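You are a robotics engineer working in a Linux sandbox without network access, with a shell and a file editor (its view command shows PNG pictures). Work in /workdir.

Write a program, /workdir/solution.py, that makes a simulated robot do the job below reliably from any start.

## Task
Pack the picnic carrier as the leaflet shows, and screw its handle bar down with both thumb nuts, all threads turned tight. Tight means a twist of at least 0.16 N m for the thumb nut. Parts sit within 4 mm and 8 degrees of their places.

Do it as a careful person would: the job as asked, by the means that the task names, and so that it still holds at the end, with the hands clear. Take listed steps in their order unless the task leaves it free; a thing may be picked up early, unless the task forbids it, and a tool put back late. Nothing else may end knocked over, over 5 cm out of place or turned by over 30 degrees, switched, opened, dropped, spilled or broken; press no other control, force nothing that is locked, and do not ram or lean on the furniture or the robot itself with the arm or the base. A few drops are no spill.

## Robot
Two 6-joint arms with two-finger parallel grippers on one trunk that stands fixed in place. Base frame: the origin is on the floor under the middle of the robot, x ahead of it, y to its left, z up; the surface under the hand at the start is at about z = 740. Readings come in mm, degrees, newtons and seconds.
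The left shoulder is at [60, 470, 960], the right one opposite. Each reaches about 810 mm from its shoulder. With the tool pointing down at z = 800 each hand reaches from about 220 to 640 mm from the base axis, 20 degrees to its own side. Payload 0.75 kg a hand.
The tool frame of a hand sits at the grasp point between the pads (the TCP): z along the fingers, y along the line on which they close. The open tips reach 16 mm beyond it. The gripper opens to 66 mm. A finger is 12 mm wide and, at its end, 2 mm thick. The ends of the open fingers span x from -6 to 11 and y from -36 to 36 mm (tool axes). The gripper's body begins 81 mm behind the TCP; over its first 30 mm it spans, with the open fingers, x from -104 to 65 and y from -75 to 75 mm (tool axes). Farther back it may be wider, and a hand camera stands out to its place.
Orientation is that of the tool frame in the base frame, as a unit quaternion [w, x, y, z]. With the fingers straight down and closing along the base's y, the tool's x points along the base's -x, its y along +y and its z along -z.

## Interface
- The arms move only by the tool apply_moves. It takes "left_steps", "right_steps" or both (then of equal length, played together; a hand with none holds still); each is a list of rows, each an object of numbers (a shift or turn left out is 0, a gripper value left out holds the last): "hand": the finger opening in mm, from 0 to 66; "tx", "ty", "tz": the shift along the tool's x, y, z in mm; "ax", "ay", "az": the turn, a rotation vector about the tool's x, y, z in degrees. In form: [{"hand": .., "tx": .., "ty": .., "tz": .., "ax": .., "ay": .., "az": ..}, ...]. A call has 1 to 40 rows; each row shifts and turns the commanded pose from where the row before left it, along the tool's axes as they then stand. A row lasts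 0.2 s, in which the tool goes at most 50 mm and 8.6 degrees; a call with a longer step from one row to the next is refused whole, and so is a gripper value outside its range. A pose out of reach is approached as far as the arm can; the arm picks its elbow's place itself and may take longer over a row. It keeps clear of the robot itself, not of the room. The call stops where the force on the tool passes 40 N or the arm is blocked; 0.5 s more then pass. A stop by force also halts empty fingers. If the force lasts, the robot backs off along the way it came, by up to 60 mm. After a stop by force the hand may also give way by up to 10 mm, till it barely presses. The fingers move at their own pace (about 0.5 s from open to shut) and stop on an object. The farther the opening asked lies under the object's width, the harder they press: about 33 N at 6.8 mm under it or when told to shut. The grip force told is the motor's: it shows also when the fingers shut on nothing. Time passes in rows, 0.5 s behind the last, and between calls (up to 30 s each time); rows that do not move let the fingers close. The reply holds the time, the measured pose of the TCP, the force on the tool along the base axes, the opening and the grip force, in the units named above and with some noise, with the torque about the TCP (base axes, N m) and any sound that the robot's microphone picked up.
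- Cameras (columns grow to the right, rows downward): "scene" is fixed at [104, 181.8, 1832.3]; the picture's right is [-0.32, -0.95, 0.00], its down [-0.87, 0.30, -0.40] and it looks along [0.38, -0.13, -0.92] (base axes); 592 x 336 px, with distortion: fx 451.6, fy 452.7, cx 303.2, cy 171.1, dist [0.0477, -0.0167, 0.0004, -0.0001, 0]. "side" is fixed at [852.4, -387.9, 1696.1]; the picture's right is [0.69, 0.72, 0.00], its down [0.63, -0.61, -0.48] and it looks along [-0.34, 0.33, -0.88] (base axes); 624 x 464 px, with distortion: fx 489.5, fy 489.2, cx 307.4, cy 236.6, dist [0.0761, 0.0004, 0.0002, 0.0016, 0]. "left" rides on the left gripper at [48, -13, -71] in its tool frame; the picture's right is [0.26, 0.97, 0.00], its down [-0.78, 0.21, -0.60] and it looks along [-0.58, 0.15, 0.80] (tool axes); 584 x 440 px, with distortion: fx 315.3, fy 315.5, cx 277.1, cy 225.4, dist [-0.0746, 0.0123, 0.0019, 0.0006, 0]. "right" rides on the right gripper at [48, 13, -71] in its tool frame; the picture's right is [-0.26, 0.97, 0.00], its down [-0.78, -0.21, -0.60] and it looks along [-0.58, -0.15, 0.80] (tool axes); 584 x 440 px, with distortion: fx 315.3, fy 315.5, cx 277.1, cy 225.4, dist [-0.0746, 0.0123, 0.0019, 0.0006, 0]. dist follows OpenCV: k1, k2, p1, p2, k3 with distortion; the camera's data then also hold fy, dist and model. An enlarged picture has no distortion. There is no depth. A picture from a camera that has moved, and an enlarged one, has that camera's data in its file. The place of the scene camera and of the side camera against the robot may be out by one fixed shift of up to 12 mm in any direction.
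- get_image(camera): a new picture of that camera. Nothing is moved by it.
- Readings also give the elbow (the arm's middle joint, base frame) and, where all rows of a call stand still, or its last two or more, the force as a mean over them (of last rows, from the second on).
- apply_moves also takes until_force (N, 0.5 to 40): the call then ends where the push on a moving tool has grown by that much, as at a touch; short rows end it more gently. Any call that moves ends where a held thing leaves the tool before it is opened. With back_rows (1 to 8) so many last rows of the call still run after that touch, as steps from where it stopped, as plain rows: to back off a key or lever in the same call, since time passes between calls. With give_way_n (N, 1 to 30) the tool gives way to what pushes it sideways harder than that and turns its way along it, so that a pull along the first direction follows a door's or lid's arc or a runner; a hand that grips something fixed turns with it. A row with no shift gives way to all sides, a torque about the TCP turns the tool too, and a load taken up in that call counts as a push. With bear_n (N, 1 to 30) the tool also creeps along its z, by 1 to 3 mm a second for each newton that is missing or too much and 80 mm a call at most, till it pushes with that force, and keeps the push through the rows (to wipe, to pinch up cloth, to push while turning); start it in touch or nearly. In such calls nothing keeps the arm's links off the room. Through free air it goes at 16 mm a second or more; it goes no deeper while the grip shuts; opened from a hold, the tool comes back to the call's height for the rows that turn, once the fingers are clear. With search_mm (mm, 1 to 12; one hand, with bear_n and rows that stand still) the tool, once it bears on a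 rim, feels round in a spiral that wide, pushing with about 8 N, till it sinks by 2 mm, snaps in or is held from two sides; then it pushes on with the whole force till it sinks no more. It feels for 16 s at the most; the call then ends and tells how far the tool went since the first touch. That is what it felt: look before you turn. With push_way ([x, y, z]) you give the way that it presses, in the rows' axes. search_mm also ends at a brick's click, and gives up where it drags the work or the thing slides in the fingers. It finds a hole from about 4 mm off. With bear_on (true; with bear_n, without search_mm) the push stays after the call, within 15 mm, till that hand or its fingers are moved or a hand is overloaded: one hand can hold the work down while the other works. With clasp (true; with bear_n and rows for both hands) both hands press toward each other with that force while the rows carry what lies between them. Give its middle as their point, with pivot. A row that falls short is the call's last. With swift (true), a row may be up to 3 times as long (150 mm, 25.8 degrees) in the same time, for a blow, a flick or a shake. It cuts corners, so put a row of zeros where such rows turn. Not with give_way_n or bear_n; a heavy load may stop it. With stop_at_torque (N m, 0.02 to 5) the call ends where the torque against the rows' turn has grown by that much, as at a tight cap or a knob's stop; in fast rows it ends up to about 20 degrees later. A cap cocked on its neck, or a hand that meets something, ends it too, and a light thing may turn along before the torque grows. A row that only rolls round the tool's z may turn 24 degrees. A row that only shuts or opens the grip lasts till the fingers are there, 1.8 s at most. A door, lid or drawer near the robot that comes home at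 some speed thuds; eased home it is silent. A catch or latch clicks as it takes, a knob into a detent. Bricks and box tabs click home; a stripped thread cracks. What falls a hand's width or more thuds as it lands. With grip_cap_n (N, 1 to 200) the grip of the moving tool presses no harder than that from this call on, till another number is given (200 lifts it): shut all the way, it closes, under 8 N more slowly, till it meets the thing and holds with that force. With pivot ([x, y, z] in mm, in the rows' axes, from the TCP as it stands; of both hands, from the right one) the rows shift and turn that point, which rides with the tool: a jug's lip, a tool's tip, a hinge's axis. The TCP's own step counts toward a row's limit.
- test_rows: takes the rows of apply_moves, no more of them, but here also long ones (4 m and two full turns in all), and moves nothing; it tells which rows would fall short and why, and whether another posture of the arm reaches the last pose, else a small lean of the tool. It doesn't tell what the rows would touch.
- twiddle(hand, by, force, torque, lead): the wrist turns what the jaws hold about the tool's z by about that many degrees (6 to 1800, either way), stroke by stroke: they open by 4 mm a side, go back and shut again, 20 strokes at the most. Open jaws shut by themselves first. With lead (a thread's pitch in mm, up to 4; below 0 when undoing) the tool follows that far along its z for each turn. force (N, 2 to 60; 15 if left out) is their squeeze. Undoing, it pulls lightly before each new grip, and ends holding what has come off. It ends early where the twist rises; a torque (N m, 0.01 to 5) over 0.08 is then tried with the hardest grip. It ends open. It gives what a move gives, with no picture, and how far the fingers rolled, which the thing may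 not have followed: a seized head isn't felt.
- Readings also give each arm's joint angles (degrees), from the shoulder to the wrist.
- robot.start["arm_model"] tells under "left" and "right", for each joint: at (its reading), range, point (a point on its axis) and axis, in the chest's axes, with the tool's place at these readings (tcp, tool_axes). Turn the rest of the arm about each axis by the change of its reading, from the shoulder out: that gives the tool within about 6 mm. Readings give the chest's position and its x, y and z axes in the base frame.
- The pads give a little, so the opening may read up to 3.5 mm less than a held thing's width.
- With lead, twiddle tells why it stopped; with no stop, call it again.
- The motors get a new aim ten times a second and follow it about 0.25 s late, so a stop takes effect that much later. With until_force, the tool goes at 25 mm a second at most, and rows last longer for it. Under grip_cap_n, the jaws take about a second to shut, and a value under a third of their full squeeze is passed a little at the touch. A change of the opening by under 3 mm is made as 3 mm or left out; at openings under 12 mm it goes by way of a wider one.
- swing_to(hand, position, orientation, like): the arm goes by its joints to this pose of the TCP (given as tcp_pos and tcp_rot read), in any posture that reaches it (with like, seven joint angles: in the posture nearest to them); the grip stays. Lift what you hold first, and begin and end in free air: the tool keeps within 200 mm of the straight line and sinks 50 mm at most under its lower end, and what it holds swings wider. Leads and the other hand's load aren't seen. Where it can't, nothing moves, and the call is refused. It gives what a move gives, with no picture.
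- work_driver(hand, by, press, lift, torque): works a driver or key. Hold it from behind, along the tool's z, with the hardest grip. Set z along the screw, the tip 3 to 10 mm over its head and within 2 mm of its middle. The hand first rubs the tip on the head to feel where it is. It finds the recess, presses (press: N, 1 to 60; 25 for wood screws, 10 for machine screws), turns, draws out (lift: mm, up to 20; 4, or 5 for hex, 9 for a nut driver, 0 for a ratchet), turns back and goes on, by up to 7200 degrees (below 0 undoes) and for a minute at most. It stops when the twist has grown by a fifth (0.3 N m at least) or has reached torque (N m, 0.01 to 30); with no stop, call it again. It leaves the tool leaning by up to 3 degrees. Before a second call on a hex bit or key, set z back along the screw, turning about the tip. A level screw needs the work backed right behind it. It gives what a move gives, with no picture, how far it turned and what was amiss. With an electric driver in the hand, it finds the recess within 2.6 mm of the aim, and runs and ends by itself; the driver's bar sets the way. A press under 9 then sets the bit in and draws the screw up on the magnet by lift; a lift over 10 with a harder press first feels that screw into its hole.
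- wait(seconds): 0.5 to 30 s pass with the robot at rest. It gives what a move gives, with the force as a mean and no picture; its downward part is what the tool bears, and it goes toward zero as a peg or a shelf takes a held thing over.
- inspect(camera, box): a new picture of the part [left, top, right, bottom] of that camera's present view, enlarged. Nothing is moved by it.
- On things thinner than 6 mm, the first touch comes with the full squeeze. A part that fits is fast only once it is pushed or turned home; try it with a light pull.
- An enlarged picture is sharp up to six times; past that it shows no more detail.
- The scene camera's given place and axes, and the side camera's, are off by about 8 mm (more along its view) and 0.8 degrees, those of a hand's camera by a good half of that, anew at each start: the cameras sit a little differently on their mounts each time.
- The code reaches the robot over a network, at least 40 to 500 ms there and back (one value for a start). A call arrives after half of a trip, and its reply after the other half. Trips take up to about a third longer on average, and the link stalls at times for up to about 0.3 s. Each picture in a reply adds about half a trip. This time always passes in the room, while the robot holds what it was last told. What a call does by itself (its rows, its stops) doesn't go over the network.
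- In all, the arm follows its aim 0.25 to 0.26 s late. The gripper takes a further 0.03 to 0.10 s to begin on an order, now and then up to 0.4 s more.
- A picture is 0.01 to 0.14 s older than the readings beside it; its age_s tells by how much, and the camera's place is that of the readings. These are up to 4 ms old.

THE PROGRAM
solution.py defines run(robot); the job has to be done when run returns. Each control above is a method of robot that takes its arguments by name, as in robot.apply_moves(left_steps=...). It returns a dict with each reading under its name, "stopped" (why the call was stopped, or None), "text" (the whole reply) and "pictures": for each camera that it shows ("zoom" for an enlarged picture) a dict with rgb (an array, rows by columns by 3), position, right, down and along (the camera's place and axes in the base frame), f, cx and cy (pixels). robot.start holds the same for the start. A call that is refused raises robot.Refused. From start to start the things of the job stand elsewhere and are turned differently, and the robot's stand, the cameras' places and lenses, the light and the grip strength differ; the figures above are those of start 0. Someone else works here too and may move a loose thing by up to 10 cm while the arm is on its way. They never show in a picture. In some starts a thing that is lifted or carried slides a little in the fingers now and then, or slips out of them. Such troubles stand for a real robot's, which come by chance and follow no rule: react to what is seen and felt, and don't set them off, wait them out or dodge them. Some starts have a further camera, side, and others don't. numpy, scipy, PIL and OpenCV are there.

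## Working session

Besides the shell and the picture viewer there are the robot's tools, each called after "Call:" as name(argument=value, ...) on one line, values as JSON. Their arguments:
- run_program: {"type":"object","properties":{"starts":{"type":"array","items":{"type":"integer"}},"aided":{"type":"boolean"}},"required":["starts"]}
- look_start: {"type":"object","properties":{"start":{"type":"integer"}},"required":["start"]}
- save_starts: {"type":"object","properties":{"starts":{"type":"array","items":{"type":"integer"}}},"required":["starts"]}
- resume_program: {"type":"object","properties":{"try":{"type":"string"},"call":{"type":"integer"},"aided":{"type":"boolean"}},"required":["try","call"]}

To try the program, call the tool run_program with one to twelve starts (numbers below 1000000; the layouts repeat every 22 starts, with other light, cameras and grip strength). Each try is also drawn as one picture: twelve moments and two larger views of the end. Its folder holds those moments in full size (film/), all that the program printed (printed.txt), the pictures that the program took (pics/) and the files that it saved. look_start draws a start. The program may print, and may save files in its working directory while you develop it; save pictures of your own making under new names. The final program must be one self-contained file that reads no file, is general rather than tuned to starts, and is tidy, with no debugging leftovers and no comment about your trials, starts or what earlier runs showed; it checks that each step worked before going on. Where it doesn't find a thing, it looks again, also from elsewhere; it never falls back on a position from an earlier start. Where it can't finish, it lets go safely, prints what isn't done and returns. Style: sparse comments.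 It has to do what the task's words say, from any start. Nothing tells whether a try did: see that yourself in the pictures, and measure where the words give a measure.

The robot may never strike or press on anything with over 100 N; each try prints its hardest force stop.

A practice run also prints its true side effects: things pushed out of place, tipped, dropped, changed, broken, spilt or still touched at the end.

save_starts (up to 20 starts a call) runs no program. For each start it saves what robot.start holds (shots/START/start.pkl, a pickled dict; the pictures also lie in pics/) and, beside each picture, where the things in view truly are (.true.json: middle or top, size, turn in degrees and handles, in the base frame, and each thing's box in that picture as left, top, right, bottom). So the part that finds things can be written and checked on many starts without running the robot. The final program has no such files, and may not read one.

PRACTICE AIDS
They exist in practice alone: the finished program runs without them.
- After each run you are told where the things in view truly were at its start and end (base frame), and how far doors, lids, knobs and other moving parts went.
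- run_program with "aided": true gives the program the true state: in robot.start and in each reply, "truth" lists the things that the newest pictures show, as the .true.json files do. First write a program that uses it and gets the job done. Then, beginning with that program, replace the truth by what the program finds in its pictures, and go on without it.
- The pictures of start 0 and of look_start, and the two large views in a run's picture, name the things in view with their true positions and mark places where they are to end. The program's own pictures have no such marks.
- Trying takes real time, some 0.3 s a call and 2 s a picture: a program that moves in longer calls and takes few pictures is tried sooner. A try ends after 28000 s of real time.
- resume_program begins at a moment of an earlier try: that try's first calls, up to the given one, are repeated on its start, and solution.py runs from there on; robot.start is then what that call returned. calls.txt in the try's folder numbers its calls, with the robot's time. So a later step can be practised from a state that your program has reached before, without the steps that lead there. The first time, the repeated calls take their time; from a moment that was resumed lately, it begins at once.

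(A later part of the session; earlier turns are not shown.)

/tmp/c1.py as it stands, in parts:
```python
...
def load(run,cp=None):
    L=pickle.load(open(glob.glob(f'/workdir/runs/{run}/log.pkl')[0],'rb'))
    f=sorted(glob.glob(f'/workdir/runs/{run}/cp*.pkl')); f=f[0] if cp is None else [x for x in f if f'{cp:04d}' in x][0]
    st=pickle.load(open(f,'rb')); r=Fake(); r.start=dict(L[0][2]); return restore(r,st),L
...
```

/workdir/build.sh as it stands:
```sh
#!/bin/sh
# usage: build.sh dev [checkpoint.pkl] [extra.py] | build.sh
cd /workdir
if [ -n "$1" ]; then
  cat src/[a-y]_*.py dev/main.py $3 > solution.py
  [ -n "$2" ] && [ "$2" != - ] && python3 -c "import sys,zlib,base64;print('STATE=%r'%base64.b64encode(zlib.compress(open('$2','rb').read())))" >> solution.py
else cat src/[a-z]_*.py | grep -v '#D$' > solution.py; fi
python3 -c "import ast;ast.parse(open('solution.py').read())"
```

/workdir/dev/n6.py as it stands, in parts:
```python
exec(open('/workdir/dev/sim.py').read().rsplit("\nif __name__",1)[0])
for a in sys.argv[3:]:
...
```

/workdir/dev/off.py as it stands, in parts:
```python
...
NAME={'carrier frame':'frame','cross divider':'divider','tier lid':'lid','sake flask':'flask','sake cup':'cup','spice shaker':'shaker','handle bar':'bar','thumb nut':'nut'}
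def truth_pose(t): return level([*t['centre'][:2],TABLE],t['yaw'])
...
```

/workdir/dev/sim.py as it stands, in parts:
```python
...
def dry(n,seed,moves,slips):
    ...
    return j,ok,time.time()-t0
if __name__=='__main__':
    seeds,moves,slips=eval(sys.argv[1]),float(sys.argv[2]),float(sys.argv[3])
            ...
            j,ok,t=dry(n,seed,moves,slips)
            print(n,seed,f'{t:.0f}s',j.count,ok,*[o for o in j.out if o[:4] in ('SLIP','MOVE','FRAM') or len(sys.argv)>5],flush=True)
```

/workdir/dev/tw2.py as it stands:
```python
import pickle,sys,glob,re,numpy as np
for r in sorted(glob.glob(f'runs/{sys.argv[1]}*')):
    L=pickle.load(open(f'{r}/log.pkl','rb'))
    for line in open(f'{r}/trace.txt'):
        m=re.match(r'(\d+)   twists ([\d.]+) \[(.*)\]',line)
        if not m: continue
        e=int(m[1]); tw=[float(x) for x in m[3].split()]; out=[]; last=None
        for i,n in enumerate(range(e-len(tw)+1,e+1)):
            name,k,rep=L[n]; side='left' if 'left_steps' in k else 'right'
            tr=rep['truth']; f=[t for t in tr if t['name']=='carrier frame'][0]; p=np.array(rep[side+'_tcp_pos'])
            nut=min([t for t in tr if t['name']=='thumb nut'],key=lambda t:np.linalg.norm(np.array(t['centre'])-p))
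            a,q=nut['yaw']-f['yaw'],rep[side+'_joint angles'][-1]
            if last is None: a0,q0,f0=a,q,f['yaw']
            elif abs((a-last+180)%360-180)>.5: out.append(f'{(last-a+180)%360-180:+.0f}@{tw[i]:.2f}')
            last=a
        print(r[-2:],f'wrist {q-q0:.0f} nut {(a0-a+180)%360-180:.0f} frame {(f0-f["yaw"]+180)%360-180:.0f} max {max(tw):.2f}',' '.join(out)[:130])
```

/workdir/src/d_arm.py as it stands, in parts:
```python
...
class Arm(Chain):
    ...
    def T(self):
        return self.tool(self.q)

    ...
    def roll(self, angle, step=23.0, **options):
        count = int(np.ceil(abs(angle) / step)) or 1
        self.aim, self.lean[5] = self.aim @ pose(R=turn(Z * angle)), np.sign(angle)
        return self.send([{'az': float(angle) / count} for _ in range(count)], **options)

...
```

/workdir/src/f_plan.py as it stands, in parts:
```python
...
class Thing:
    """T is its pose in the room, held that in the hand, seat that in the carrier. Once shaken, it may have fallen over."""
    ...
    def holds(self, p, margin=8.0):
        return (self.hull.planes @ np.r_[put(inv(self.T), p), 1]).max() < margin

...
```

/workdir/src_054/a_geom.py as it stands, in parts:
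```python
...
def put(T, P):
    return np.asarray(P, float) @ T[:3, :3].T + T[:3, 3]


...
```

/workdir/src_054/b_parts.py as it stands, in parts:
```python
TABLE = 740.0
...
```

```bash
cd /workdir && cat src/h_job.py src/z_main.py
```

```text
AIMS = [(0, 0), (0, 0), (1.5, 0), (-1.5, 0), (0, 1.5), (0, -1.5), (0, 0)]


def seated(kind, miss, play=np.inf):
    """Whether a part that misses its seat by so much is all the way in. A shallow foot must be in on all sides."""
    if kind in SHALLOW:
        return norm(miss[:2]) < play and miss[2] + 50 * np.radians(np.abs(miss[3:5]).max()) < 2.7
    return norm(miss[:2]) < play and miss[2] < 4 and norm(miss[3:5]) < 7


class Job(Cell):
    """The leaflet's steps."""

    def undone(self):
        return [part.name for part in self.parts if part.seat is None or (part.kind == 'nut' and not part.tight)]

    def prepare(self):
        for arm in self.arms:
            arm.sync()
        self.persist(self.search, [self.frame, self.leaflet])
        self.persist(self.calibrate, 5)
        self.leaflet.lost = True
        self.persist(self.search, [self.leaflet] + self.parts)
        self.measure_desk()
        checkpoint(self, 'surveyed') #D

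    def measure_desk(self):
        """The table is sure to reach as far as the things on it do."""
        rims = np.vstack([put(thing.T, thing.footprint)[:, :2] for thing in self.things()])
        self.desk = np.array([rims.min(0), rims.max(0)])

    def place_frame(self):
        """Bring the frame to where the hands reach all of it."""
        station = choose_station(self.arms, self.desk, self.frame, self.things(self.frame))
        trace('station', self.frame.T[:2, 3], yaw_of(self.frame.T), '->', station[:2, 3], yaw_of(station)) #D
        start = self.frame.T
        for _ in range(16):
            if self.persist(self.work_towards, station):
                break
        if self.frame.T is not start:
            self.persist(self.calibrate, 3)

    def work_towards(self, station):
        """Clear one part, or move the frame. True when nothing is left to do."""
        left = offset(station, self.frame.T)
        arrived = norm(left[:2]) < 8 and abs(left[5]) < 4
        path = slide_path(self.frame.T, self.frame.T if arrived else station, 25)
        choices = [choice for name, seats in STEPS for choice in self.clearings(name, seats, path)]
        transfer, part = min(choices, key=lambda choice: choice[0].cost, default=(None, None))
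        if transfer and transfer.arm:
            trace('clear', part.name, transfer.cost, part.T[:2, 3], '->', transfer.T[:2, 3]) #D
            self.shift(part, transfer)
            return False
        for _, part in choices:
            hemmed = taking_costs(self.arms, part, self.things()).min() == np.inf
            if hemmed and (arrived or in_the_way(path, part)) and self.make_room(part):
                return False
        if not arrived:
            self.carry_frame(path)
        return arrived

    def clearings(self, name, seats, path):
        """Transfers for the parts of this name that are in the frame's way, or from where the packed carrier bars their way."""
        parts = [part for part in self.parts if part.name == name]
        kind, carrier = parts[0].kind, np.vstack([TRUNK, self.leaflet.crown, put(path[-1], carrier_before(name))])
        swept = np.vstack([put(T, self.frame.footprint) for T in path])
        targets = [Reach(self.arms, kind, path[-1] @ pose(seat + Z * FITS[kind].early), carrier, True) for seat in seats]
        direct = {(part, target): relay(Reach(self.arms, kind, part.T, carrier), target).cost
                  for part in parts for target in targets}
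        order = min(itertools.permutations(parts), key=lambda order: sum(min(direct[pair], 30) for pair in zip(order, targets)))
        for part, target in zip(order, targets):
            cost, now = np.inf if in_the_way(path, part) else direct[part, target], self.points(part)
            if cost > target.cost.min() + REGRIP + 3:
                spots, stop_cost = free_spots(part, self.desk, now, swept)
                early, late = (Reach(self.arms, kind, spots, points) for points in (now, np.vstack([now, carrier])))
                transfer = relay(Reach(self.arms, kind, part.T, now), target, [late, early, early], stop_cost, 1)
                if transfer.cost + 3 <= cost:
                    yield transfer, part

    def carry_frame(self, path):
        """Pinch the frame and take it, just off the table, as far along the path as one grip allows."""
        frame = self.frame
        cost = np.maximum.accumulate(strains(self.arms, 'frame', path)[..., 0]) + of_grips('frame', 'cost')[:, 0]
        cost += np.linspace(25, 0, len(path))[:, None, None]
        cost[:4] = np.inf
        posts = put(inv(frame.T), frame.crown[frame.crown[:, 2] > TABLE + 40])
        for k in np.argsort(cost, None):
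            end, a, row = np.unravel_index(k, cost.shape)
            arm, grip = self.arms[a], grips_on('frame')[row, 0]
            if cost.flat[k] == np.inf:
                raise Trouble('no hand can move the frame')
            others = posts[norm(posts[:, :2] - put(grip.G, grip.pad)[:2], axis=1) > 30]
            if all(tightness(T @ grip.G, grip.opening, np.vstack([self.points(frame), put(T, others)])) < 1
                   for T in path[:end + 1]):
                break
        trace('carry', arm.side, row, end, cost.flat[k]) #D
        self.take(arm, frame, grip)
        start, hover = frame.T, 0
        while put(grip.G, grip.pad)[2] < 100 and frame.T[2, 3] < start[2, 3] + 2.5 and hover < 25:
            hover += 5
            arm.follow([arm.joints(shifted(start, hover * Z) @ inv(frame.held))], learn=False)
        trace('  lifted', hover, offset(frame.T, start)) #D
        way = np.array([shifted(T, hover * Z) @ inv(frame.held) for T in slide_path(start, path[end], 40)])
        arm.follow(timed(arm, arm.joints(way), 50.0), learn=False)
        lag = offset(path[end], frame.T) * [1, 1, 0, 0, 0, 1]
        lead = nudged(path[end], lag.clip(-15, 15)) @ inv(frame.held)
        arm.follow(arm.line(shifted(lead, hover * Z), 30, way[-1]), learn=False)
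        trace('  carried', lag, offset(frame.T, path[end]), arm.gap) #D
        arm.move(resting('frame', frame.T) @ inv(frame.held), 15, learn=False)
        self.let_go(arm)
        frame.T = resting('frame', frame.T)
        self.spot(arm.look(), frame)

    def seat_for(self, kind, seat):
        """The seat's pose in the frame's axes, as near to its place as the tier or flask under it allows."""
        under = [part for part in self.packed() if part.kind in ('tier', 'flask') and norm(part.seat[:2, 3] - seat[:2]) < 10]
        if not under:
            return pose(seat)
        below = max(under, key=lambda part: part.seat[2, 3])
        top, play = put(below.seat, Z * below.height)[:2], 0.3 if kind == 'divider' else 0.7
        yaw = wrap(yaw_of(below.seat), 90) if below.kind == 'tier' else 0
        return level((*np.clip(seat[:2], top - play, top + play), seat[2]), yaw - np.clip(yaw, -0.4, 0.4))

    def fetch(self, name, seats):
        """Take one of the loose parts of this name so that it can go on one of the seats."""
        kind = name.split()[-1]
        ends = np.array([self.frame.T @ shifted(self.seat_for(kind, seat), FITS[kind].early * Z) for seat in seats])
        for _ in range(5):
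            choices = []
            for part in (part for part in self.parts if part.name == name and part.seat is None):
                points = self.points(part)
                source, target = Reach(self.arms, kind, part.T, points), Reach(self.arms, kind, ends, points, True)
                transfer = relay(source, target)
                if transfer.cost > source.taking_costs().min() + target.cost.min() + REGRIP:
                    spots, stop_cost = free_spots(part, self.desk, points, self.frame.crown)
                    transfer = relay(source, target, [Reach(self.arms, kind, spots, points)] * 3, stop_cost)
                choices.append((transfer, part))
            transfer, part = min(choices, key=lambda choice: choice[0].cost)
            trace('fetch', name, transfer.cost, transfer.stops, transfer.arm and transfer.T[:2, 3]) #D
            if not transfer.arm and not part.shaken:
                part.lose()
                raise Again(f'no grip takes the {name} where it seems to be')
            if not transfer.arm or transfer.stops:
                self.advance(part, transfer)
            else:
                if kind in SHALLOW:
                    # In the hand, this part hides the carrier.
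                    self.travel(transfer.arm, shifted(transfer.T @ transfer.leave.G, 50 * Z), 66)
                    self.see_carrier(transfer.arm, transfer.arm.look())
                self.take(transfer.arm, part, transfer.take)
                return transfer.arm, seats[norm(ends - transfer.T, axis=(1, 2)).argmin()], transfer.leave
        raise Again(f'no grip takes the {name} to its place')

    def observe(self, arm, S=None):
        """Measure the load and the carrier. Given a seat, make sure that this hold still takes the load there."""
        view, fit = self.see_load(arm)
        if fit.score < 0.2 and fit.count > 40:
            raise Again(f'the {arm.load.name} can not be made out in the fingers')
        self.see_carrier(arm, view)
        if S is not None:
            self.check_hold(arm, S)

    def check_hold(self, arm, S):
        part = arm.load
        askew = tilt_of(inv(part.grip.G @ part.held)) > (7 if part.kind == 'nut' else 12)
        tool = self.frame.T @ shifted(S, FITS[part.kind].early * Z) @ inv(part.held)
        if askew or rise_of_hand(tool, arm.gap, self.points(part), -1) or strain(arm, tool) == np.inf:
            trace('  askew', askew, rise_of_hand(tool, arm.gap, self.points(part), -1), strain(arm, tool)) #D
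            raise Again(f'the {part.name} has slid too far in the fingers')

    def pack(self, name, seats):
        """Put one part of this name on one of the seats."""
        arm, seat, grip = self.fetch(name, seats)
        part, S = arm.load, self.seat_for(arm.load.kind, seat)
        S = S @ level((0, 0, 0), yaw_of(grip.G @ inv(part.grip.G)))
        if part.kind == 'nut':
            self.start_nut(arm, S)
        else:
            self.insert(arm, S)
        self.let_go(arm)
        self.confirm(arm, part, S)

    def insert(self, arm, S):
        """Lower the load onto the seat S, wiggling as it enters."""
        part, (depth, early, probe, sways, twist), drift = arm.load, FITS[arm.load.kind], np.zeros(2)

        def goal(up, aside=(0, 0), yaw=0.0):
            return self.frame.T @ shifted(S, (*aside, up)) @ level((0, 0, 0), yaw) @ inv(part.held)

        above = goal(depth + 15)
        self.travel(arm, shifted(above, Z * rise_of(arm, arm.joints(above), arm.gap, self.points(part), 18, part)))
        self.observe(arm, S)
        if arm.T[2, 3] > above[2, 3] + 25:
            arm.move(goal(depth + 15), 70)
        for attempt, aim in enumerate(AIMS):
            aside = aim - drift / 2
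            arm.move(goal(depth + 5), 40)
            self.observe(arm, S)
            if part.kind == 'bar':
                self.watch_bar(arm)
            arm.move(goal(depth + 2.5, aside), 20)
            arm.settle(goal(depth + 2.5, aside), 0.6, part.held[:3, 3])
            trace('  aligned', offset(arm.T @ part.held, goal(0) @ part.held)) #D
            bottom = early or (0.5 if part.kind == 'cup' else -3)
            low = max(depth - probe, bottom)
            heights = np.linspace(depth + 2, low, int(3 * (depth + 2 - low)) + 1)
            wiggle = []
            for k, up in enumerate(heights):
                size, a = min(k, len(heights) - 1 - k, 4) / 4, k * np.pi / 4
                sway = size * sways[attempt > 0] * np.array([np.cos(a), np.sin(a)])
                wiggle.append(goal(up, aside + sway, size * twist * np.sin(0.83 * a)))
            arm.follow(arm.joints(np.array(wiggle)), learn=False)
            trace('  wiggled', low, offset(arm.T @ part.held, goal(0) @ part.held)) #D
            if low > bottom and (inv(self.frame.T @ S) @ part.T)[2, 3] < low + probe / 2 + 1:
                arm.move(goal(bottom), 20, learn=False)
            self.observe(arm)
            miss = offset(inv(self.frame.T) @ part.T, S)
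            trace('  bottom', miss) #D
            # The depth of a shallow foot is hard to see while it is held; at the last try, a look after letting go decides.
            likely = attempt == len(AIMS) - 1 and part.kind in SHALLOW and miss[2] < 6
            if likely or seated(part.kind, miss - np.r_[early * Z, 0, 0, 0]):
                arm.move(goal(miss[2] + 0.8), 15, learn=False)
                arm.settle(goal(miss[2] + 0.8), 0.7, part.held[:3, 3], 2 * (part.kind in ('tier', 'lid', 'cup')))
                if (inv(self.frame.T @ S) @ part.T)[2, 3] > miss[2] + 2.5:
                    arm.move(goal(miss[2] - 0.5), 15, learn=False)
                trace('  centred', offset(inv(self.frame.T) @ part.T, S)) #D
                return
            drift = np.clip(miss[:2] - aside, -4, 4)
            arm.move(shifted(arm.T, Z * (depth + 5 - miss[2])), 20, learn=False)
            self.check_hold(arm, S)
            arm.restate()
        raise Again(f'the {part.name} does not go in')

    def watch_bar(self, arm):
        """The hand's camera can't see the bar's ends, so a fixed camera tells how they stand to the studs."""
        bar, corners = arm.load, np.r_[np.eye(3), -np.eye(3)] * [70, 60, 20]
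        for camera in sorted(self.cameras):
            boxes = [self.cameras[camera].box_round(put(self.frame.T, corners + [x, 0, 180])) for x in (POST - 20, 20 - POST)]
            views = [self.fixed_view(camera, box) for box in boxes]
            bar.T = arm.T @ bar.held
            if self.register(views, np.array([3, 3, 3, 0.4, 0.4, 0.4])):
                self.cameras[camera].T = views[0].T
                sights = [(self.furnish(view, bar), bar.shape) for view in views]
                fits = {x: Fit(sights, bar.T @ pose((x, 0, 0)), np.array([3, 3, 1, 1, 1, 1]), None, WIDE)
                        for x in range(-56, 57, 4)}
                fit = fits[max(fits, key=lambda x: fits[x].count * (fits[x].score - 0.3) - abs(x) / 2)]
                trace('  bars', ' '.join(f'{f.score:.2f}/{f.count}/{(inv(bar.T) @ f.T)[0, 3]:.1f}' for f in fits.values()), show='bar2', view=sights[1][0], items=[(bar.shape, fit.T)]) #D
                trace('  bar', camera, fit.score, fit.count, offset(inv(self.frame.T) @ fit.T, inv(self.frame.T) @ bar.T), np.diag(fit.doubt) ** .5, show='bar', view=self.furnish(views[0], bar), items=[(bar.shape, fit.T)]) #D
                if fit.score > 0.3 and np.diag(fit.doubt)[:2].max() < 0.8 ** 2:
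                    bar.T, bar.held = fit.T, inv(arm.T) @ fit.T
                    return

    def confirm(self, arm, part, S):
        """Look whether the part that was let go sits on the seat S."""
        view = arm.look()
        part.T = self.frame.T @ S @ level((0, 0, 8 * (part.kind == 'nut')), yaw_of(inv(self.frame.T @ S) @ part.T))
        self.see_carrier(arm, view)
        finder = Finder(self.furnish(view, part))
        fit = finder.rate(part, Fit([(finder.view, part.shape)], part.T, np.array([3, 3, 4, 2, 2, 3]), None, WIDE), True)
        miss = offset(inv(self.frame.T) @ fit.T, S)
        trace('RESULT', part.name, fit.merit, fit.score, miss, show='result', view=finder.view, items=[(part.shape, fit.T)]) #D
        part.T = fit.T
        if part.kind in SHALLOW:
            return self.examine(part, S)
        if fit.merit < 0.12:
            part.lose()
            raise Again(f'the {part.name} did not stay')
        if part.kind != 'nut' and not seated(part.kind, miss, 3.2):
            raise Again(f'the {part.name} does not sit right')
        part.seat = inv(self.frame.T) @ fit.T

    def examine(self, part, S):
        """A shallow foot may ride on the rim below it. Close views from three sides tell whether it sits in the seat S."""
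        T, above = self.frame.T @ S, [other for other in self.packed() if other.kind == 'divider' and part.name == 'green tier']
        views, was, part.seat = self.close_views(part, T), part.T, None
        for view in views:
            self.register([view], np.array([2, 2, 1.5, 0.3, 0.3, 0.6]))
        finders = [Finder(self.furnish(view, part)) for view in views]
        starts = [was, T] + [T @ pose(p) for p in circle(5, 3, 4)]
        merit, part.T = max((consensus(finders, part, start) for start in starts), key=lambda fit: fit[0])
        miss = offset(inv(self.frame.T) @ part.T, S)
        miss[5] = wrap(miss[5], 90)
        for finder in finders: trace('EXAMINED', part.name, merit, miss, show='exam', view=finder.view, items=[(part.shape, part.T)]) #D
        if merit > 0.17 and seated(part.kind, miss, 3.2):
            part.seat = nudged(S, miss * [1, 1, 0, 0, 0, 1])
            return
        for other in above:
            other.seat = None
        if merit < 0.17:
            part.lose()
        raise Again(f'the {part.name} does not sit right')

    def check_stack(self):
        """Make sure that the tiers have not been knocked askew. The topmost part tells."""
        stack = [part for part in self.packed() if part.kind in SHALLOW]
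        if stack and not any(part.kind == 'bar' for part in self.packed()):
            self.examine(stack[-1], stack[-1].seat)

    def put_right(self, part):
        """A nut that is found on a stud stays there."""
        x, y, z = put(inv(self.frame.T), part.T[:3, 3])
        if part.kind == 'nut' and np.hypot(abs(x) - POST, y) < 10 and z > POST_TOP and tilt_of(part.T) < 10:
            part.seat = pose((np.sign(x) * POST, 0, POST_TOP + 16.5))
        else:
            super().put_right(part)

    def recover(self):
        super().recover()
        self.check_stack()

    def over_stud(self, arm, S, up, roll, held):
        """The tool pose that has a nut, sitting at held in the fingers, up over the seat S with the wrist at this roll."""
        T = level(put(self.frame.T @ S, up * Z))
        return T @ level((0, 0, 0), arm.joints(T @ inv(held))[5] - roll) @ inv(held)

    def start_nut(self, arm, S):
        """Set the held nut on its stud and turn it until the thread has it."""
        nut, depth = arm.load, FITS['nut'].depth

        def goal(up, roll=-130, aside=(0, 0)):
            return self.over_stud(arm, S @ pose((*aside, 0)), depth + up, roll, nut.held)

        self.travel(arm, goal(40))
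        self.observe(arm, S)
        for aside in AIMS:
            self.travel(arm, goal(25), margin=3.0)
            self.observe(arm, S)
            arm.move(goal(2, aside=aside), 30)
            arm.settle(goal(2, aside=aside), 0.5, nut.held[:3, 3])
            trace('  aligned', offset(inv(self.frame.T) @ arm.T @ nut.held, S)[:3]) #D
            turning = [goal(max(2 - k * 0.7, -5.5), -130 + 7.5 * k, aside) for k in range(38)]
            arm.follow(arm.joints(np.array(turning)), learn=False)
            self.observe(arm, S)
            miss = offset(inv(self.frame.T) @ nut.T, S)
            trace('  turned', miss[:3], arm.twist) #D
            low = arm.T
            if miss[2] > depth - 1.8 or norm(miss[:2]) > 3:
                # A light pull tells for sure whether the thread has it.
                arm.move(shifted(low, 10 * Z), 20, learn=False)
                trace('  pulled', offset(arm.T, low)[:3]) #D
            if arm.T[2, 3] < low[2, 3] + 4:
                return arm.move(low, 15, learn=False)
        raise Again('the nut does not start on its stud')

    def see_nut(self, arm, nut):
        """Correct the carrier's pose so that it is exact at this nut."""
        view = arm.look()
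        self.see_carrier(arm, view)
        fit = Fit([(view, nut.shape)], nut.T, np.array([2, 2, 0.7, 0.3, 0.3, 0.1]), None, WIDE)
        trace('  nut', fit.score, offset(fit.T, nut.T)[:3]) #D
        if fit.score > 0.25:
            self.set_frame(shifted(self.frame.T, offset(fit.T, nut.T)[:3] * [1, 1, 0]))

    def tighten(self, nut):
        """Run a started nut down, stroke by stroke, and turn it tight."""
        S = pose((np.sign(nut.seat[0, 3]) * POST, 0, POST_TOP + 10.5))
        centred, deep = (inv(Grip((0, 0, 9.5), 90, 0, 27, pad=(x, 0, 10)).G) for x in (0.5, 2.5))
        arm = min(self.arms, key=lambda arm: strain(arm, self.over_stud(arm, S, 5, 0, centred)))
        idle, up, home = [], nut.seat[2, 3] - S[2, 3], False
        self.travel(arm, self.over_stud(arm, S, up + 25, -140, centred), 44, margin=3.0)
        for _ in range(20):
            self.see_nut(arm, nut)
            tool = self.over_stud(arm, S, up, -60 if home else -145, deep if home else centred)
            arm.move(tool, 40)
            arm.settle(tool, 0.6, (0, 0, 10))
            trace('  before', offset(arm.T @ pose((0, 0, 10)), tool @ pose((0, 0, 10)))[:3]) #D
            # Fingers that snap shut would jolt the tiers about.
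            arm.fingers(0, grip_cap_n=6)
            trace('  soft', arm.gap) #D
            arm.fingers(0, grip_cap_n=200)
            trace('  grip', offset(arm.T, tool)[:3], arm.gap, 'up', up) #D
            if not 23 < arm.gap < 29:
                raise Again('the fingers miss the nut')
            # A hand that lags behind the sinking nut would lift the carrier.
            arm.follow([arm.joints(shifted(arm.T, -2 * Z))], learn=False)
            if home and self.twist_home(arm, np.median(idle) if idle else 0.15):
                nut.tight = True
                self.let_go(arm)
                return arm.sync()
            before = arm.q[5]
            if not home and arm.roll(290, 15.0, stop_at_torque=0.08):
                idle.append(arm.twist)
                up = max(up - 290 / 360, 0)
                trace('  stroke', arm.twist, arm.gap, arm.q[5]) #D
                # Fingertips that rest on the bar would walk off the nut as the wrist turns back.
                arm.follow([arm.q] * 3 + [arm.joints(shifted(arm.T, 6 * Z))], 44, False)
                arm.roll(-290)
            else:
                trace('  met', arm.twist, arm.gap, arm.q[5] - before) #D
                up, home = max(up - (arm.q[5] - before) / 360, 0), not home
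                arm.play([arm.aim, shifted(arm.aim, 10 * Z), shifted(arm.aim, 30 * Z)], 44)
                arm.sync()
                self.travel(arm, self.over_stud(arm, S, up + 25, -60 if home else -145, centred), margin=3.0)
            nut.seat = shifted(S, up * Z)
        raise Trouble('a nut does not come tight')

    def twist_home(self, arm, idle):
        """Turn on by small steps. True once the twist, less the wrist's own friction, is well over what is asked."""
        twists, gap = [0.0], arm.gap
        for _ in range(30):
            arm.roll(3.0 if twists[-1] < 0.08 else 1.0)
            twists.append(arm.twist - idle)
            if min(twists[-2:]) > 0.25 or arm.gap < gap - 2:
                break
        trace('  twists', idle, np.array(twists), gap, arm.gap) #D
        arm.roll(-2.0)
        return np.sort(twists)[-2] > 0.22

    def proceed(self):
        """Do the first of the leaflet's steps that is still open."""
        for nut in (part for part in self.packed() if part.kind == 'nut' and not part.tight):
            checkpoint(self, 'tighten') #D
            return self.tighten(nut)
        for name, seats in STEPS:
            taken = [part.seat[:2, 3] for part in self.packed() if part.name == name]
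            free = [seat for seat in seats if all(norm(p - seat[:2]) > 10 for p in taken)]
            if free:
                checkpoint(self, name) #D
                if name == 'bar':
                    self.check_stack()
                return self.pack(name, free)

    def work(self):
        self.prepare()
        self.place_frame()
        self.finish()

    def finish(self):
        for _ in range(30):
            self.persist(self.proceed)
            if not self.undone():
                return self.persist(self.park_both)
        raise Trouble('the parts do not stay in their places')


def run(robot):
    job = Job(robot)
    try:
        job.work()
    except Exception as trouble:
        print(f'Gave up: {trouble}. Not done: {", ".join(job.undone()) or "taking the hands away"}.')
        job.withdraw()
    else:
        print('The carrier is packed and both nuts are tight.')
```

```bash
cd /workdir && mv dev/lay.py dev/lay2.py && python3 lay.py >/dev/null; cp /tmp/m.png /tmp/lays.png; python3 - <<'E'
import pickle
l=pickle.load(open('/workdir/dev/lay.pkl','rb'))
print({k:len(v) for k,v in sorted(l.items())})
for t in l[20]: print(t['name'],t['centre'],t['yaw'],t['size'])
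E
sed -n 300,345p src/f_plan.py
```

```text
{0: 14, 1: 14, 2: 14, 3: 14, 4: 15, 5: 14, 6: 14, 7: 14, 8: 14, 9: 15, 10: 14, 11: 14, 12: 14, 13: 14, 14: 14, 15: 14, 16: 14, 17: 14, 18: 14, 19: 14, 20: 14}
carrier frame [477.0, 70.0, 836.0] -90.0 [254.0, 136.0, 192.0]
green tier [683.0, 326.0, 763.0] -131.0 [110.0, 110.0, 46.0]
white tier [447.0, 483.0, 763.0] 43.0 [110.0, 110.0, 46.0]
pink tier [515.0, 307.0, 763.0] 89.0 [110.0, 110.0, 46.0]
cross divider [332.0, -197.0, 755.0] 135.0 [98.0, 98.0, 31.0]
tier lid [363.0, 305.0, 754.0] -15.0 [110.0, 110.0, 29.0]
sake flask [608.0, 138.0, 798.0] 143.0 [44.0, 44.0, 116.0]
sake cup [623.0, -5.0, 754.0] -8.0 [43.0, 43.0, 29.0]
sake flask [472.0, -292.0, 798.0] -5.0 [44.0, 44.0, 116.0]
sake cup [370.0, -368.0, 754.0] 127.0 [43.0, 43.0, 29.0]
spice shaker [519.0, -369.0, 780.0] -176.0 [28.0, 28.0, 80.0]
handle bar [619.0, -181.0, 765.0] 105.0 [262.0, 36.0, 49.0]
thumb nut [482.0, -114.0, 748.0] -173.0 [27.0, 27.0, 16.0]
thumb nut [435.0, -205.0, 748.0] -31.0 [27.0, 27.0, 16.0]
    points = np.vstack([TRUNK] + [thing.crown for thing in things if thing is not part])
    return Reach(arms, part.state, part.T, points).taking_costs()


def choose_station(arms, desk, frame, things):
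    """Where the frame stands best for the whole job, counting the work of getting it there."""
    places = [level(p, yaw) for p in grid((max(desk[0, 0] + 55, 340), -120), (500, 170), 20) for yaw in range(0, 360, 15)]
    places = np.array([frame.T] + [T for T in places if put(T, frame.footprint)[:, 0].min() > desk[0, 0] - 15])
    paths = np.array([slide_path(frame.T, T, 13) for T in places])
    moves = offset(places, frame.T)
    total = norm(moves[:, :2], axis=1) / 80 + np.abs(moves[:, 5]) / 50 + 4 * (np.arange(len(places)) > 0)
    takes = {thing: taking_costs(arms, thing, [frame] + things) for thing in things if thing.name in dict(STEPS)}
    for name, seats in STEPS:
        parts, costs = [thing for thing in things if thing.name == name], {}
        kind, carrier = parts[0].kind, carrier_before(name) + Z * TABLE
        regrips = REGRIP * (1 + (1 - np.eye(2)) * (1.6 if kind == 'nut' else 0.6))
        for seat in seats:
            T, extra = pose(seat + Z * FITS[kind].early), fitting_costs(arms, kind)
            for row, k in np.argwhere(extra[0] < np.inf):
                grip = grips_on(kind)[row, k]
                extra[:, row, k] += tightness(shifted(T, Z * TABLE) @ grip.G, grip.width + RELEASE, carrier)
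            leave = (strains(arms, kind, places @ T) + extra).min(3)
            for part in parts:
                take = takes[part] if takes[part].min() < np.inf else taking_costs(arms, part, []) + REGRIP
                twice = (take.min(1).clip(0, 40)[:, None] + regrips + leave.min(2)[:, None]).min((1, 2))
                costs[part, seat] = np.where(in_the_way(paths, part), twice + 1, np.minimum((take + leave).min((1, 2)), twice))
        total += np.min([sum(costs[pair] for pair in zip(order, seats)) for order in itertools.permutations(parts)], 0)
    choose_station.total = total #D
    if total.min() == np.inf:
        raise Trouble('there is no place where the hands could reach all of the carrier')
    hemmed = [part for part in takes if takes[part].min() == np.inf > taking_costs(arms, part, []).min()]
    best = places[np.argsort(total)[:min(200, (total < np.inf).sum())]]
    freeing = (T for T in best if all(taking_costs(arms, part, [Thing('frame', T)]).min() < np.inf for part in hemmed))
    return next(freeing, best[0])


def within_reach(arm, T):
    """Joint positions for the tool poses. Where the hand would fall short, it leans outwards about the foot of its load."""
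    q, axis = arm.joints(T), unit(np.cross(T[:, :3, 3] - arm.shoulder, Z))
    foot = pose(arm.load.held[:3, 3]) if arm.load else np.eye(4)
    for lean in np.arange(1, 50, 1.0):
        short = (q[:, 2] < arm.LOW[2]) | (q[:, 4] > arm.HIGH[4])
        if not short.any():
            break
        leaning = T[short] @ foot
        leaning[:, :3, :3] = turn(lean * axis[short]) @ leaning[:, :3, :3]
```

View /tmp/lays.png

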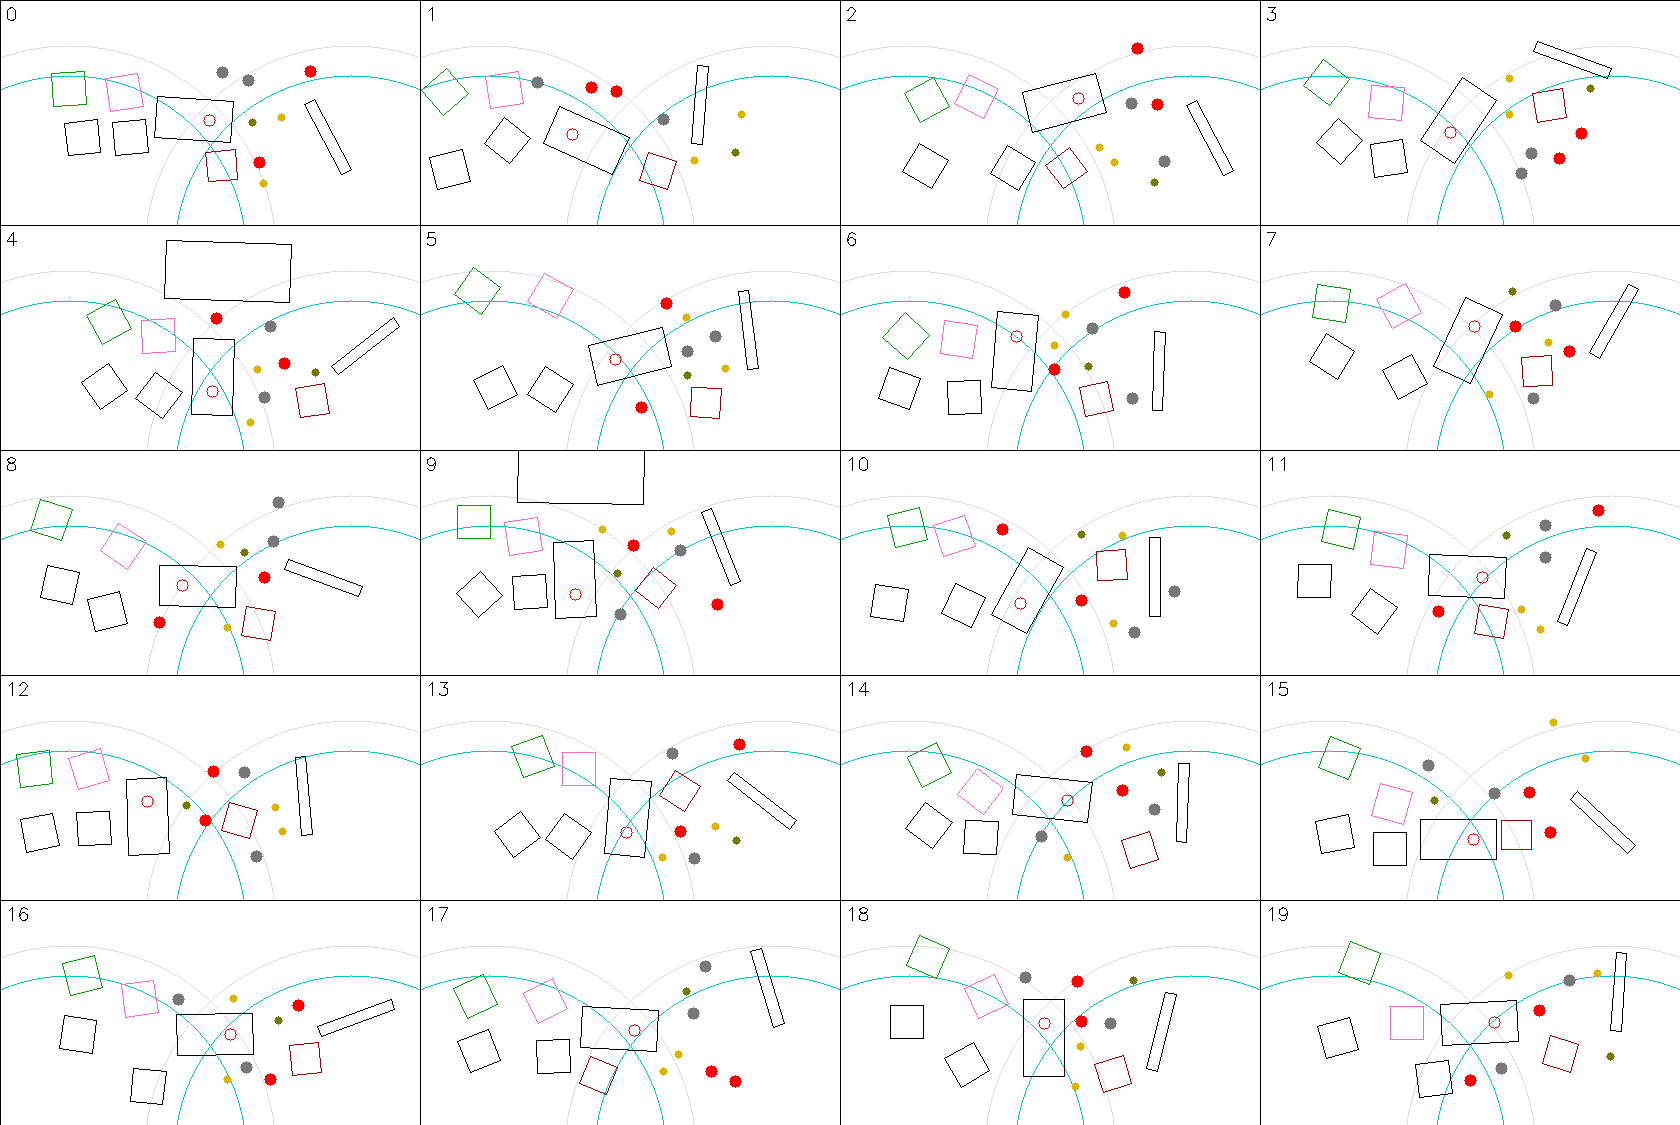

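```bash
cd /workdir && cat > dev/mix.py <<'E'
src=open('/workdir/dev/sim.py').read().split("if __name__")[0]
exec(src)
L=pickle.load(open('/workdir/dev/lay.pkl','rb'))
L={k:[t for t in v if t['name']!='leaflet'] for k,v in L.items()}
def foot(t):
    th=Thing(NAME.get(t['name'],t['name']),truth_pose(t)); return put(th.T,np.vstack([np.linspace(a,b,6) for a,b in zip(th.footprint,np.roll(th.footprint,1,0))]))[:,:2],th
def gap(a,b):
    (A,ta),(B,tb)=a,b
    if ta.holds(np.r_[tb.T[:2,3],TABLE+5],0) or tb.holds(np.r_[ta.T[:2,3],TABLE+5],0): return -1
    return cKDTree(A).query(B)[0].min()
def make(seed):
    rng=np.random.default_rng(seed)
    while True:
        out,feet=[],[]
        names=[t['name'] for t in L[20]]
        names=sorted(names,key=lambda n:-[t for t in L[20] if t['name']==n][0]['size'][0])
        for name in names:
            pool=[t for v in L.values() for t in v if t['name']==name]
            for _ in range(200):
                t=dict(pool[rng.integers(len(pool))]); t['centre']=[t['centre'][0]+rng.normal(0,20),t['centre'][1]+rng.normal(0,20),t['centre'][2]]
                t['yaw']=t['yaw']+rng.normal(0,10)+ (180*rng.integers(2) if name in('carrier frame','handle bar') else rng.uniform(0,360))
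                f=foot(t); x,y=t['centre'][:2]
                if np.hypot(x-60,abs(y)-470)>738 or f[0][:,0].min()<205: continue
                if all(gap(f,g)>MINGAP[min(f[1].radius,g[1].radius)<30] for g in feet): out.append(t); feet.append(f); break
            else: break
        else: return out
MINGAP={False:22,True:25}
if __name__=='__main__':
    if sys.argv[1]=='gaps':
        G=collections.defaultdict(list)
        for v in L.values():
            F=[foot(t) for t in v]
            for a,b in itertools.combinations(F,2): G[tuple(sorted((a[1].kind,b[1].kind)))].append(gap(a,b))
        for k,v in sorted(G.items()): print(k,np.sort(v)[:4].round())
    else:
        for seed in eval(sys.argv[1]):
            things=make(seed); lay.things=lambda n:things
            try:
                j,ok,t=dry(seed%20,seed,float(sys.argv[2]),float(sys.argv[3]))
                print(seed,f'{t:.0f}s',j.count,ok,*[o for o in j.out if o[:4] in ('SLIP','MOVE','FRAM') or len(sys.argv)>4],flush=True)
            except Exception as e: print(seed,'EXC',repr(e),flush=True)
E
python3 dev/mix.py gaps
```

```text
('bar', 'cup') [28. 45. 52. 56.]
('bar', 'divider') [55. 65. 74. 77.]
('bar', 'flask') [25. 46. 51. 55.]
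('bar', 'frame') [ 23. 163. 191. 203.]
('bar', 'lid') [340. 486. 505. 524.]
('bar', 'nut') [42. 43. 49. 51.]
('bar', 'shaker') [38. 42. 45. 72.]
('bar', 'tier') [303. 310. 441. 447.]
('cup', 'cup') [42. 42. 69. 91.]
('cup', 'divider') [42. 46. 55. 66.]
('cup', 'flask') [43. 44. 50. 53.]
('cup', 'frame') [29. 34. 34. 36.]
('cup', 'lid') [ 46.  84. 116. 207.]
('cup', 'nut') [39. 41. 45. 46.]
('cup', 'shaker') [45. 49. 71. 73.]
('cup', 'tier') [ 82. 121. 162. 185.]
('divider', 'flask') [21. 49. 70. 75.]
('divider', 'frame') [18. 29. 32. 42.]
('divider', 'lid') [ 47.  69. 202. 270.]
('divider', 'nut') [46. 48. 49. 53.]
('divider', 'shaker') [33. 48. 56. 75.]
('divider', 'tier') [207. 240. 276. 282.]
('flask', 'flask') [30. 49. 63. 63.]
('flask', 'frame') [23. 28. 39. 41.]
('flask', 'lid') [124. 136. 153. 207.]
('flask', 'nut') [35. 40. 41. 59.]
('flask', 'shaker') [41. 42. 47. 54.]
('flask', 'tier') [36. 51. 68. 83.]
('frame', 'lid') [26. 27. 33. 34.]
('frame', 'nut') [35. 35. 36. 38.]
('frame', 'shaker') [42. 47. 48. 49.]
('frame', 'tier') [37. 38. 46. 49.]
('lid', 'nut') [192. 198. 206. 222.]
('lid', 'shaker') [129. 226. 244. 340.]
('lid', 'tier') [19. 21. 27. 28.]
('nut', 'nut') [45. 48. 54. 65.]
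('nut', 'shaker') [56. 58. 72. 99.]
('nut', 'tier') [195. 234. 241. 249.]
('shaker', 'tier') [ 65. 249. 257. 278.]
('tier', 'tier') [19. 28. 30. 33.]
```

```bash
cd /workdir && sed -i 's/MINGAP={False:22,True:25}/MINGAP={False:20,True:30}/' dev/mix.py && ./build.sh dev && (nohup python3 dev/mix.py "range(1000,1200)" 0.03 0 > /tmp/mix1.txt 2>&1 &) ; sleep 120; cat /tmp/mix1.txt
```

```text
Starting the step over: moved.
1000 25s 18 ok FRAME[380.   0.]120 MOVED flask [ 645. -210.]
Starting the step over: moved.
1001 16s 17 ok FRAME[360.  20.]-90 MOVED shaker [ 516. -441.]
Starting the step over: moved.
1002 23s 20 ok FRAME[360.   0.]-75 MOVED lid [295. 350.]
Starting the step over: moved.
1003 23s 19 ok FRAME[340.  40.]-90 MOVED nut [333. 510.]
1004 16s 14 ok FRAME[360. -40.]-45
```

Call:
run_program(starts=[20,125,42,147], aided=true)

```text
start 20: the program ran to its end; ended at 1589 s after 914 calls; force stops 0; side effects: none; picture: runs/057_start20/film.png
truly, at the start (base frame, mm): carrier frame middle [477.0, 70.0, 836.0], turned -90.0 degrees; green tier middle [683.0, 326.0, 763.0], turned -131.0 degrees; white tier middle [447.0, 483.0, 763.0], turned 43.0 degrees; pink tier middle [515.0, 307.0, 763.0], turned 89.0 degrees; cross divider middle [332.0, -197.0, 755.0], turned 135.0 degrees; tier lid middle [363.0, 305.0, 754.0], turned -15.0 degrees; sake flask middle [608.0, 138.0, 798.0], turned 143.0 degrees; sake cup middle [623.0, -5.0, 754.0], turned -8.0 degrees; sake flask middle [472.0, -292.0, 798.0], turned -5.0 degrees; sake cup middle [370.0, -368.0, 754.0], turned 127.0 degrees; spice shaker middle [519.0, -369.0, 780.0], turned -176.0 degrees; handle bar middle [619.0, -181.0, 765.0], turned 105.0 degrees; thumb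 nut middle [482.0, -114.0, 748.0], turned -173.0 degrees; thumb nut middle [435.0, -205.0, 748.0], turned -31.0 degrees
truly, at the end (base frame, mm): carrier frame middle [349.0, 2.0, 836.0], turned -89.0 degrees; green tier middle [348.0, 49.0, 778.0], turned -89.0 degrees; white tier middle [349.0, 49.0, 820.0], turned 1.0 degrees; pink tier middle [349.0, 49.0, 862.0], turned 1.0 degrees; cross divider middle [347.0, 48.0, 778.0], turned 91.0 degrees; tier lid middle [348.0, 50.0, 895.0], turned -89.0 degrees; sake flask middle [382.0, -45.0, 812.0], turned 98.0 degrees; sake cup middle [382.0, -45.0, 864.0], turned -122.0 degrees; sake flask middle [316.0, -44.0, 812.0], turned -35.0 degrees; sake cup middle [316.0, -45.0, 864.0], turned 126.0 degrees; spice shaker middle [350.0, -89.0, 794.0], turned 92.0 degrees; handle bar middle [349.0, 2.0, 938.0], turned -90.0 degrees; thumb nut middle [350.0, -117.0, 931.0], turned -160.0 degrees; thumb nut middle [348.0, 121.0, 931.0], turned 44.0 degrees
Starting the step over: the bar is not as it was.
FINISHED real 1031
RSS 345 calls 915 time 1588.7
END []

start 125: the program ran to its end; ended at 1669 s after 812 calls; force stops 0; side effects: none; picture: runs/057_start125/film.png
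truly, at the start (base frame, mm): carrier frame middle [352.0, 39.0, 836.0], turned -90.0 degrees; green tier middle [623.0, 435.0, 763.0], turned 158.0 degrees; white tier middle [370.0, 450.0, 763.0], turned -79.0 degrees; pink tier middle [469.0, 261.0, 763.0], turned -106.0 degrees; cross divider middle [367.0, -155.0, 755.0], turned -90.0 degrees; tier lid middle [319.0, 268.0, 754.0], turned -90.0 degrees; sake flask middle [504.0, -82.0, 798.0], turned 88.0 degrees; sake cup middle [510.0, -199.0, 754.0], turned 10.0 degrees; sake flask middle [597.0, 139.0, 798.0], turned 125.0 degrees; sake cup middle [376.0, -267.0, 754.0], turned -105.0 degrees; spice shaker middle [481.0, 118.0, 780.0], turned 58.0 degrees; handle bar middle [409.0, -443.0, 765.0], turned 47.0 degrees; thumb nut middle [742.0, -277.0, 748.0], turned 45.0 degrees; thumb nut middle [622.0, -386.0, 748.0], turned -4.0 degrees
truly, at the end (base frame, mm): carrier frame middle [342.0, 39.0, 836.0], turned -92.0 degrees; green tier middle [343.0, 85.0, 778.0], turned 88.0 degrees; white tier middle [343.0, 86.0, 820.0], turned -92.0 degrees; pink tier middle [343.0, 86.0, 862.0], turned 178.0 degrees; cross divider middle [343.0, 85.0, 778.0], turned -92.0 degrees; tier lid middle [343.0, 86.0, 895.0], turned -92.0 degrees; sake flask middle [307.0, -6.0, 812.0], turned 11.0 degrees; sake cup middle [307.0, -7.0, 864.0], turned 99.0 degrees; sake flask middle [373.0, -8.0, 812.0], turned -176.0 degrees; sake cup middle [373.0, -8.0, 864.0], turned -2.0 degrees; spice shaker middle [339.0, -52.0, 794.0], turned 117.0 degrees; handle bar middle [342.0, 39.0, 938.0], turned 88.0 degrees; thumb nut middle [346.0, 158.0, 931.0], turned 106.0 degrees; thumb nut middle [338.0, -80.0, 931.0], turned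 -7.0 degrees
Starting the step over: the green tier is no longer under the hand.
Starting the step over: the green tier stands elsewhere.
FINISHED real 1031
RSS 352 calls 813 time 1668.7
END []

start 42: the program ran to its end; ended at 1718 s after 828 calls; force stops 0; side effects: none; picture: runs/057_start42/film.png
truly, at the start (base frame, mm): carrier frame middle [477.0, 70.0, 836.0], turned -90.0 degrees; green tier middle [683.0, 326.0, 763.0], turned -131.0 degrees; white tier middle [447.0, 483.0, 763.0], turned 43.0 degrees; pink tier middle [515.0, 307.0, 763.0], turned 89.0 degrees; cross divider middle [332.0, -197.0, 755.0], turned 135.0 degrees; tier lid middle [363.0, 305.0, 754.0], turned -15.0 degrees; sake flask middle [608.0, 138.0, 798.0], turned 143.0 degrees; sake cup middle [623.0, -5.0, 754.0], turned -8.0 degrees; sake flask middle [472.0, -292.0, 798.0], turned -5.0 degrees; sake cup middle [370.0, -368.0, 754.0], turned 127.0 degrees; spice shaker middle [519.0, -369.0, 780.0], turned -176.0 degrees; handle bar middle [619.0, -181.0, 765.0], turned 105.0 degrees; thumb nut middle [482.0, -114.0, 748.0], turned -173.0 degrees; thumb nut middle [435.0, -205.0, 748.0], turned -31.0 degrees
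truly, at the end (base frame, mm): carrier frame middle [353.0, 0.0, 836.0], turned -90.0 degrees; green tier middle [352.0, 47.0, 778.0], turned -90.0 degrees; white tier middle [353.0, 47.0, 820.0], turned 0.0 degrees; pink tier middle [353.0, 47.0, 862.0], turned 0.0 degrees; cross divider middle [351.0, 48.0, 778.0], turned 91.0 degrees; tier lid middle [352.0, 47.0, 895.0], turned 0.0 degrees; sake flask middle [319.0, -46.0, 812.0], turned -140.0 degrees; sake cup middle [319.0, -48.0, 864.0], turned -151.0 degrees; sake flask middle [386.0, -47.0, 812.0], turned 171.0 degrees; sake cup middle [387.0, -48.0, 864.0], turned -38.0 degrees; spice shaker middle [353.0, -91.0, 794.0], turned 94.0 degrees; handle bar middle [353.0, 0.0, 938.0], turned 90.0 degrees; thumb nut middle [352.0, 119.0, 931.0], turned 84.0 degrees; thumb nut middle [353.0, -119.0, 931.0], turned 174.0 degrees
Starting the step over: the divider is no longer under the hand.
Starting the step over: the divider stands elsewhere.
FINISHED real 1062
RSS 346 calls 829 time 1717.7
END []

start 147: the program ran to its end; ended at 1535 s after 938 calls; force stops 0; side effects: none; picture: runs/057_start147/film.png
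truly, at the start (base frame, mm): carrier frame middle [352.0, 39.0, 836.0], turned -90.0 degrees; green tier middle [623.0, 435.0, 763.0], turned 158.0 degrees; white tier middle [370.0, 450.0, 763.0], turned -79.0 degrees; pink tier middle [469.0, 261.0, 763.0], turned -106.0 degrees; cross divider middle [367.0, -155.0, 755.0], turned -90.0 degrees; tier lid middle [319.0, 268.0, 754.0], turned -90.0 degrees; sake flask middle [504.0, -82.0, 798.0], turned 88.0 degrees; sake cup middle [510.0, -199.0, 754.0], turned 10.0 degrees; sake flask middle [597.0, 139.0, 798.0], turned 125.0 degrees; sake cup middle [376.0, -267.0, 754.0], turned -105.0 degrees; spice shaker middle [481.0, 118.0, 780.0], turned 58.0 degrees; handle bar middle [409.0, -443.0, 765.0], turned 47.0 degrees; thumb nut middle [742.0, -277.0, 748.0], turned 45.0 degrees; thumb nut middle [622.0, -386.0, 748.0], turned -4.0 degrees
truly, at the end (base frame, mm): carrier frame middle [344.0, 39.0, 836.0], turned -91.0 degrees; green tier middle [344.0, 86.0, 778.0], turned -91.0 degrees; white tier middle [344.0, 86.0, 820.0], turned 179.0 degrees; pink tier middle [345.0, 86.0, 862.0], turned 180.0 degrees; tier lid middle [344.0, 86.0, 895.0], turned -90.0 degrees; sake flask middle [309.0, -7.0, 812.0], turned 13.0 degrees; sake cup middle [310.0, -7.0, 864.0], turned 80.0 degrees; sake flask middle [377.0, -9.0, 812.0], turned 79.0 degrees; sake cup middle [376.0, -9.0, 864.0], turned -13.0 degrees; spice shaker middle [342.0, -52.0, 794.0], turned 119.0 degrees; handle bar middle [343.0, 38.0, 938.0], turned 89.0 degrees; thumb nut middle [345.0, 158.0, 931.0], turned 78.0 degrees; thumb nut middle [342.0, -80.0, 931.0], turned -1.0 degrees
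Starting the step over: the green tier slipped from the hand.
Starting the step over: the cup slipped from the hand.
FINISHED real 1080
RSS 344 calls 939 time 1535.1
END []
```

```bash
cd /workdir; grep -v '^Starting' /tmp/mix1.txt | awk '{print $4}' | sort | uniq -c; grep -v '^Starting' /tmp/mix1.txt | grep -v ' ok' ; grep -v '^Starting' /tmp/mix1.txt | awk '{print $3}' | sort -n | uniq -c; python3 dev/tw2.py 057 2>&1 | tail -12
```

```text
     60 ok
      3 14
     10 15
     10 16
     21 17
     11 18
      3 19
      2 20
25 wrist 20 nut 2 frame 0 max 0.30 +1@0.16 +1@0.30
25 wrist -7 nut 3 frame 0 max 0.28 +1@0.12 +1@0.23 +1@0.26
47 wrist 15 nut 1 frame 0 max 0.28 +1@0.27
47 wrist -9 nut 5 frame 0 max 0.29 +1@0.18 +1@0.22 +1@0.21 +1@0.20 +1@0.29
20 wrist 18 nut 7 frame 0 max 0.31 +1@0.10 +1@0.12 +1@0.22 +1@0.23 +1@0.23 +1@0.21 +1@0.31
20 wrist -14 nut 1 frame 0 max 0.34 +1@0.34
42 wrist -6 nut 1 frame 0 max 0.39 +1@0.39
42 wrist 15 nut 1 frame 0 max 0.29 +1@0.25
```

```bash
cd /workdir && ./build.sh && cp -r src src_058 && cp solution.py final_058.py && wc solution.py && awk 'length>130' solution.py | wc -l; grep -n 'trace\|checkpoint\|pickle\|open(' solution.py | head
```

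```text
  2278  14901 116075 solution.py
0
```

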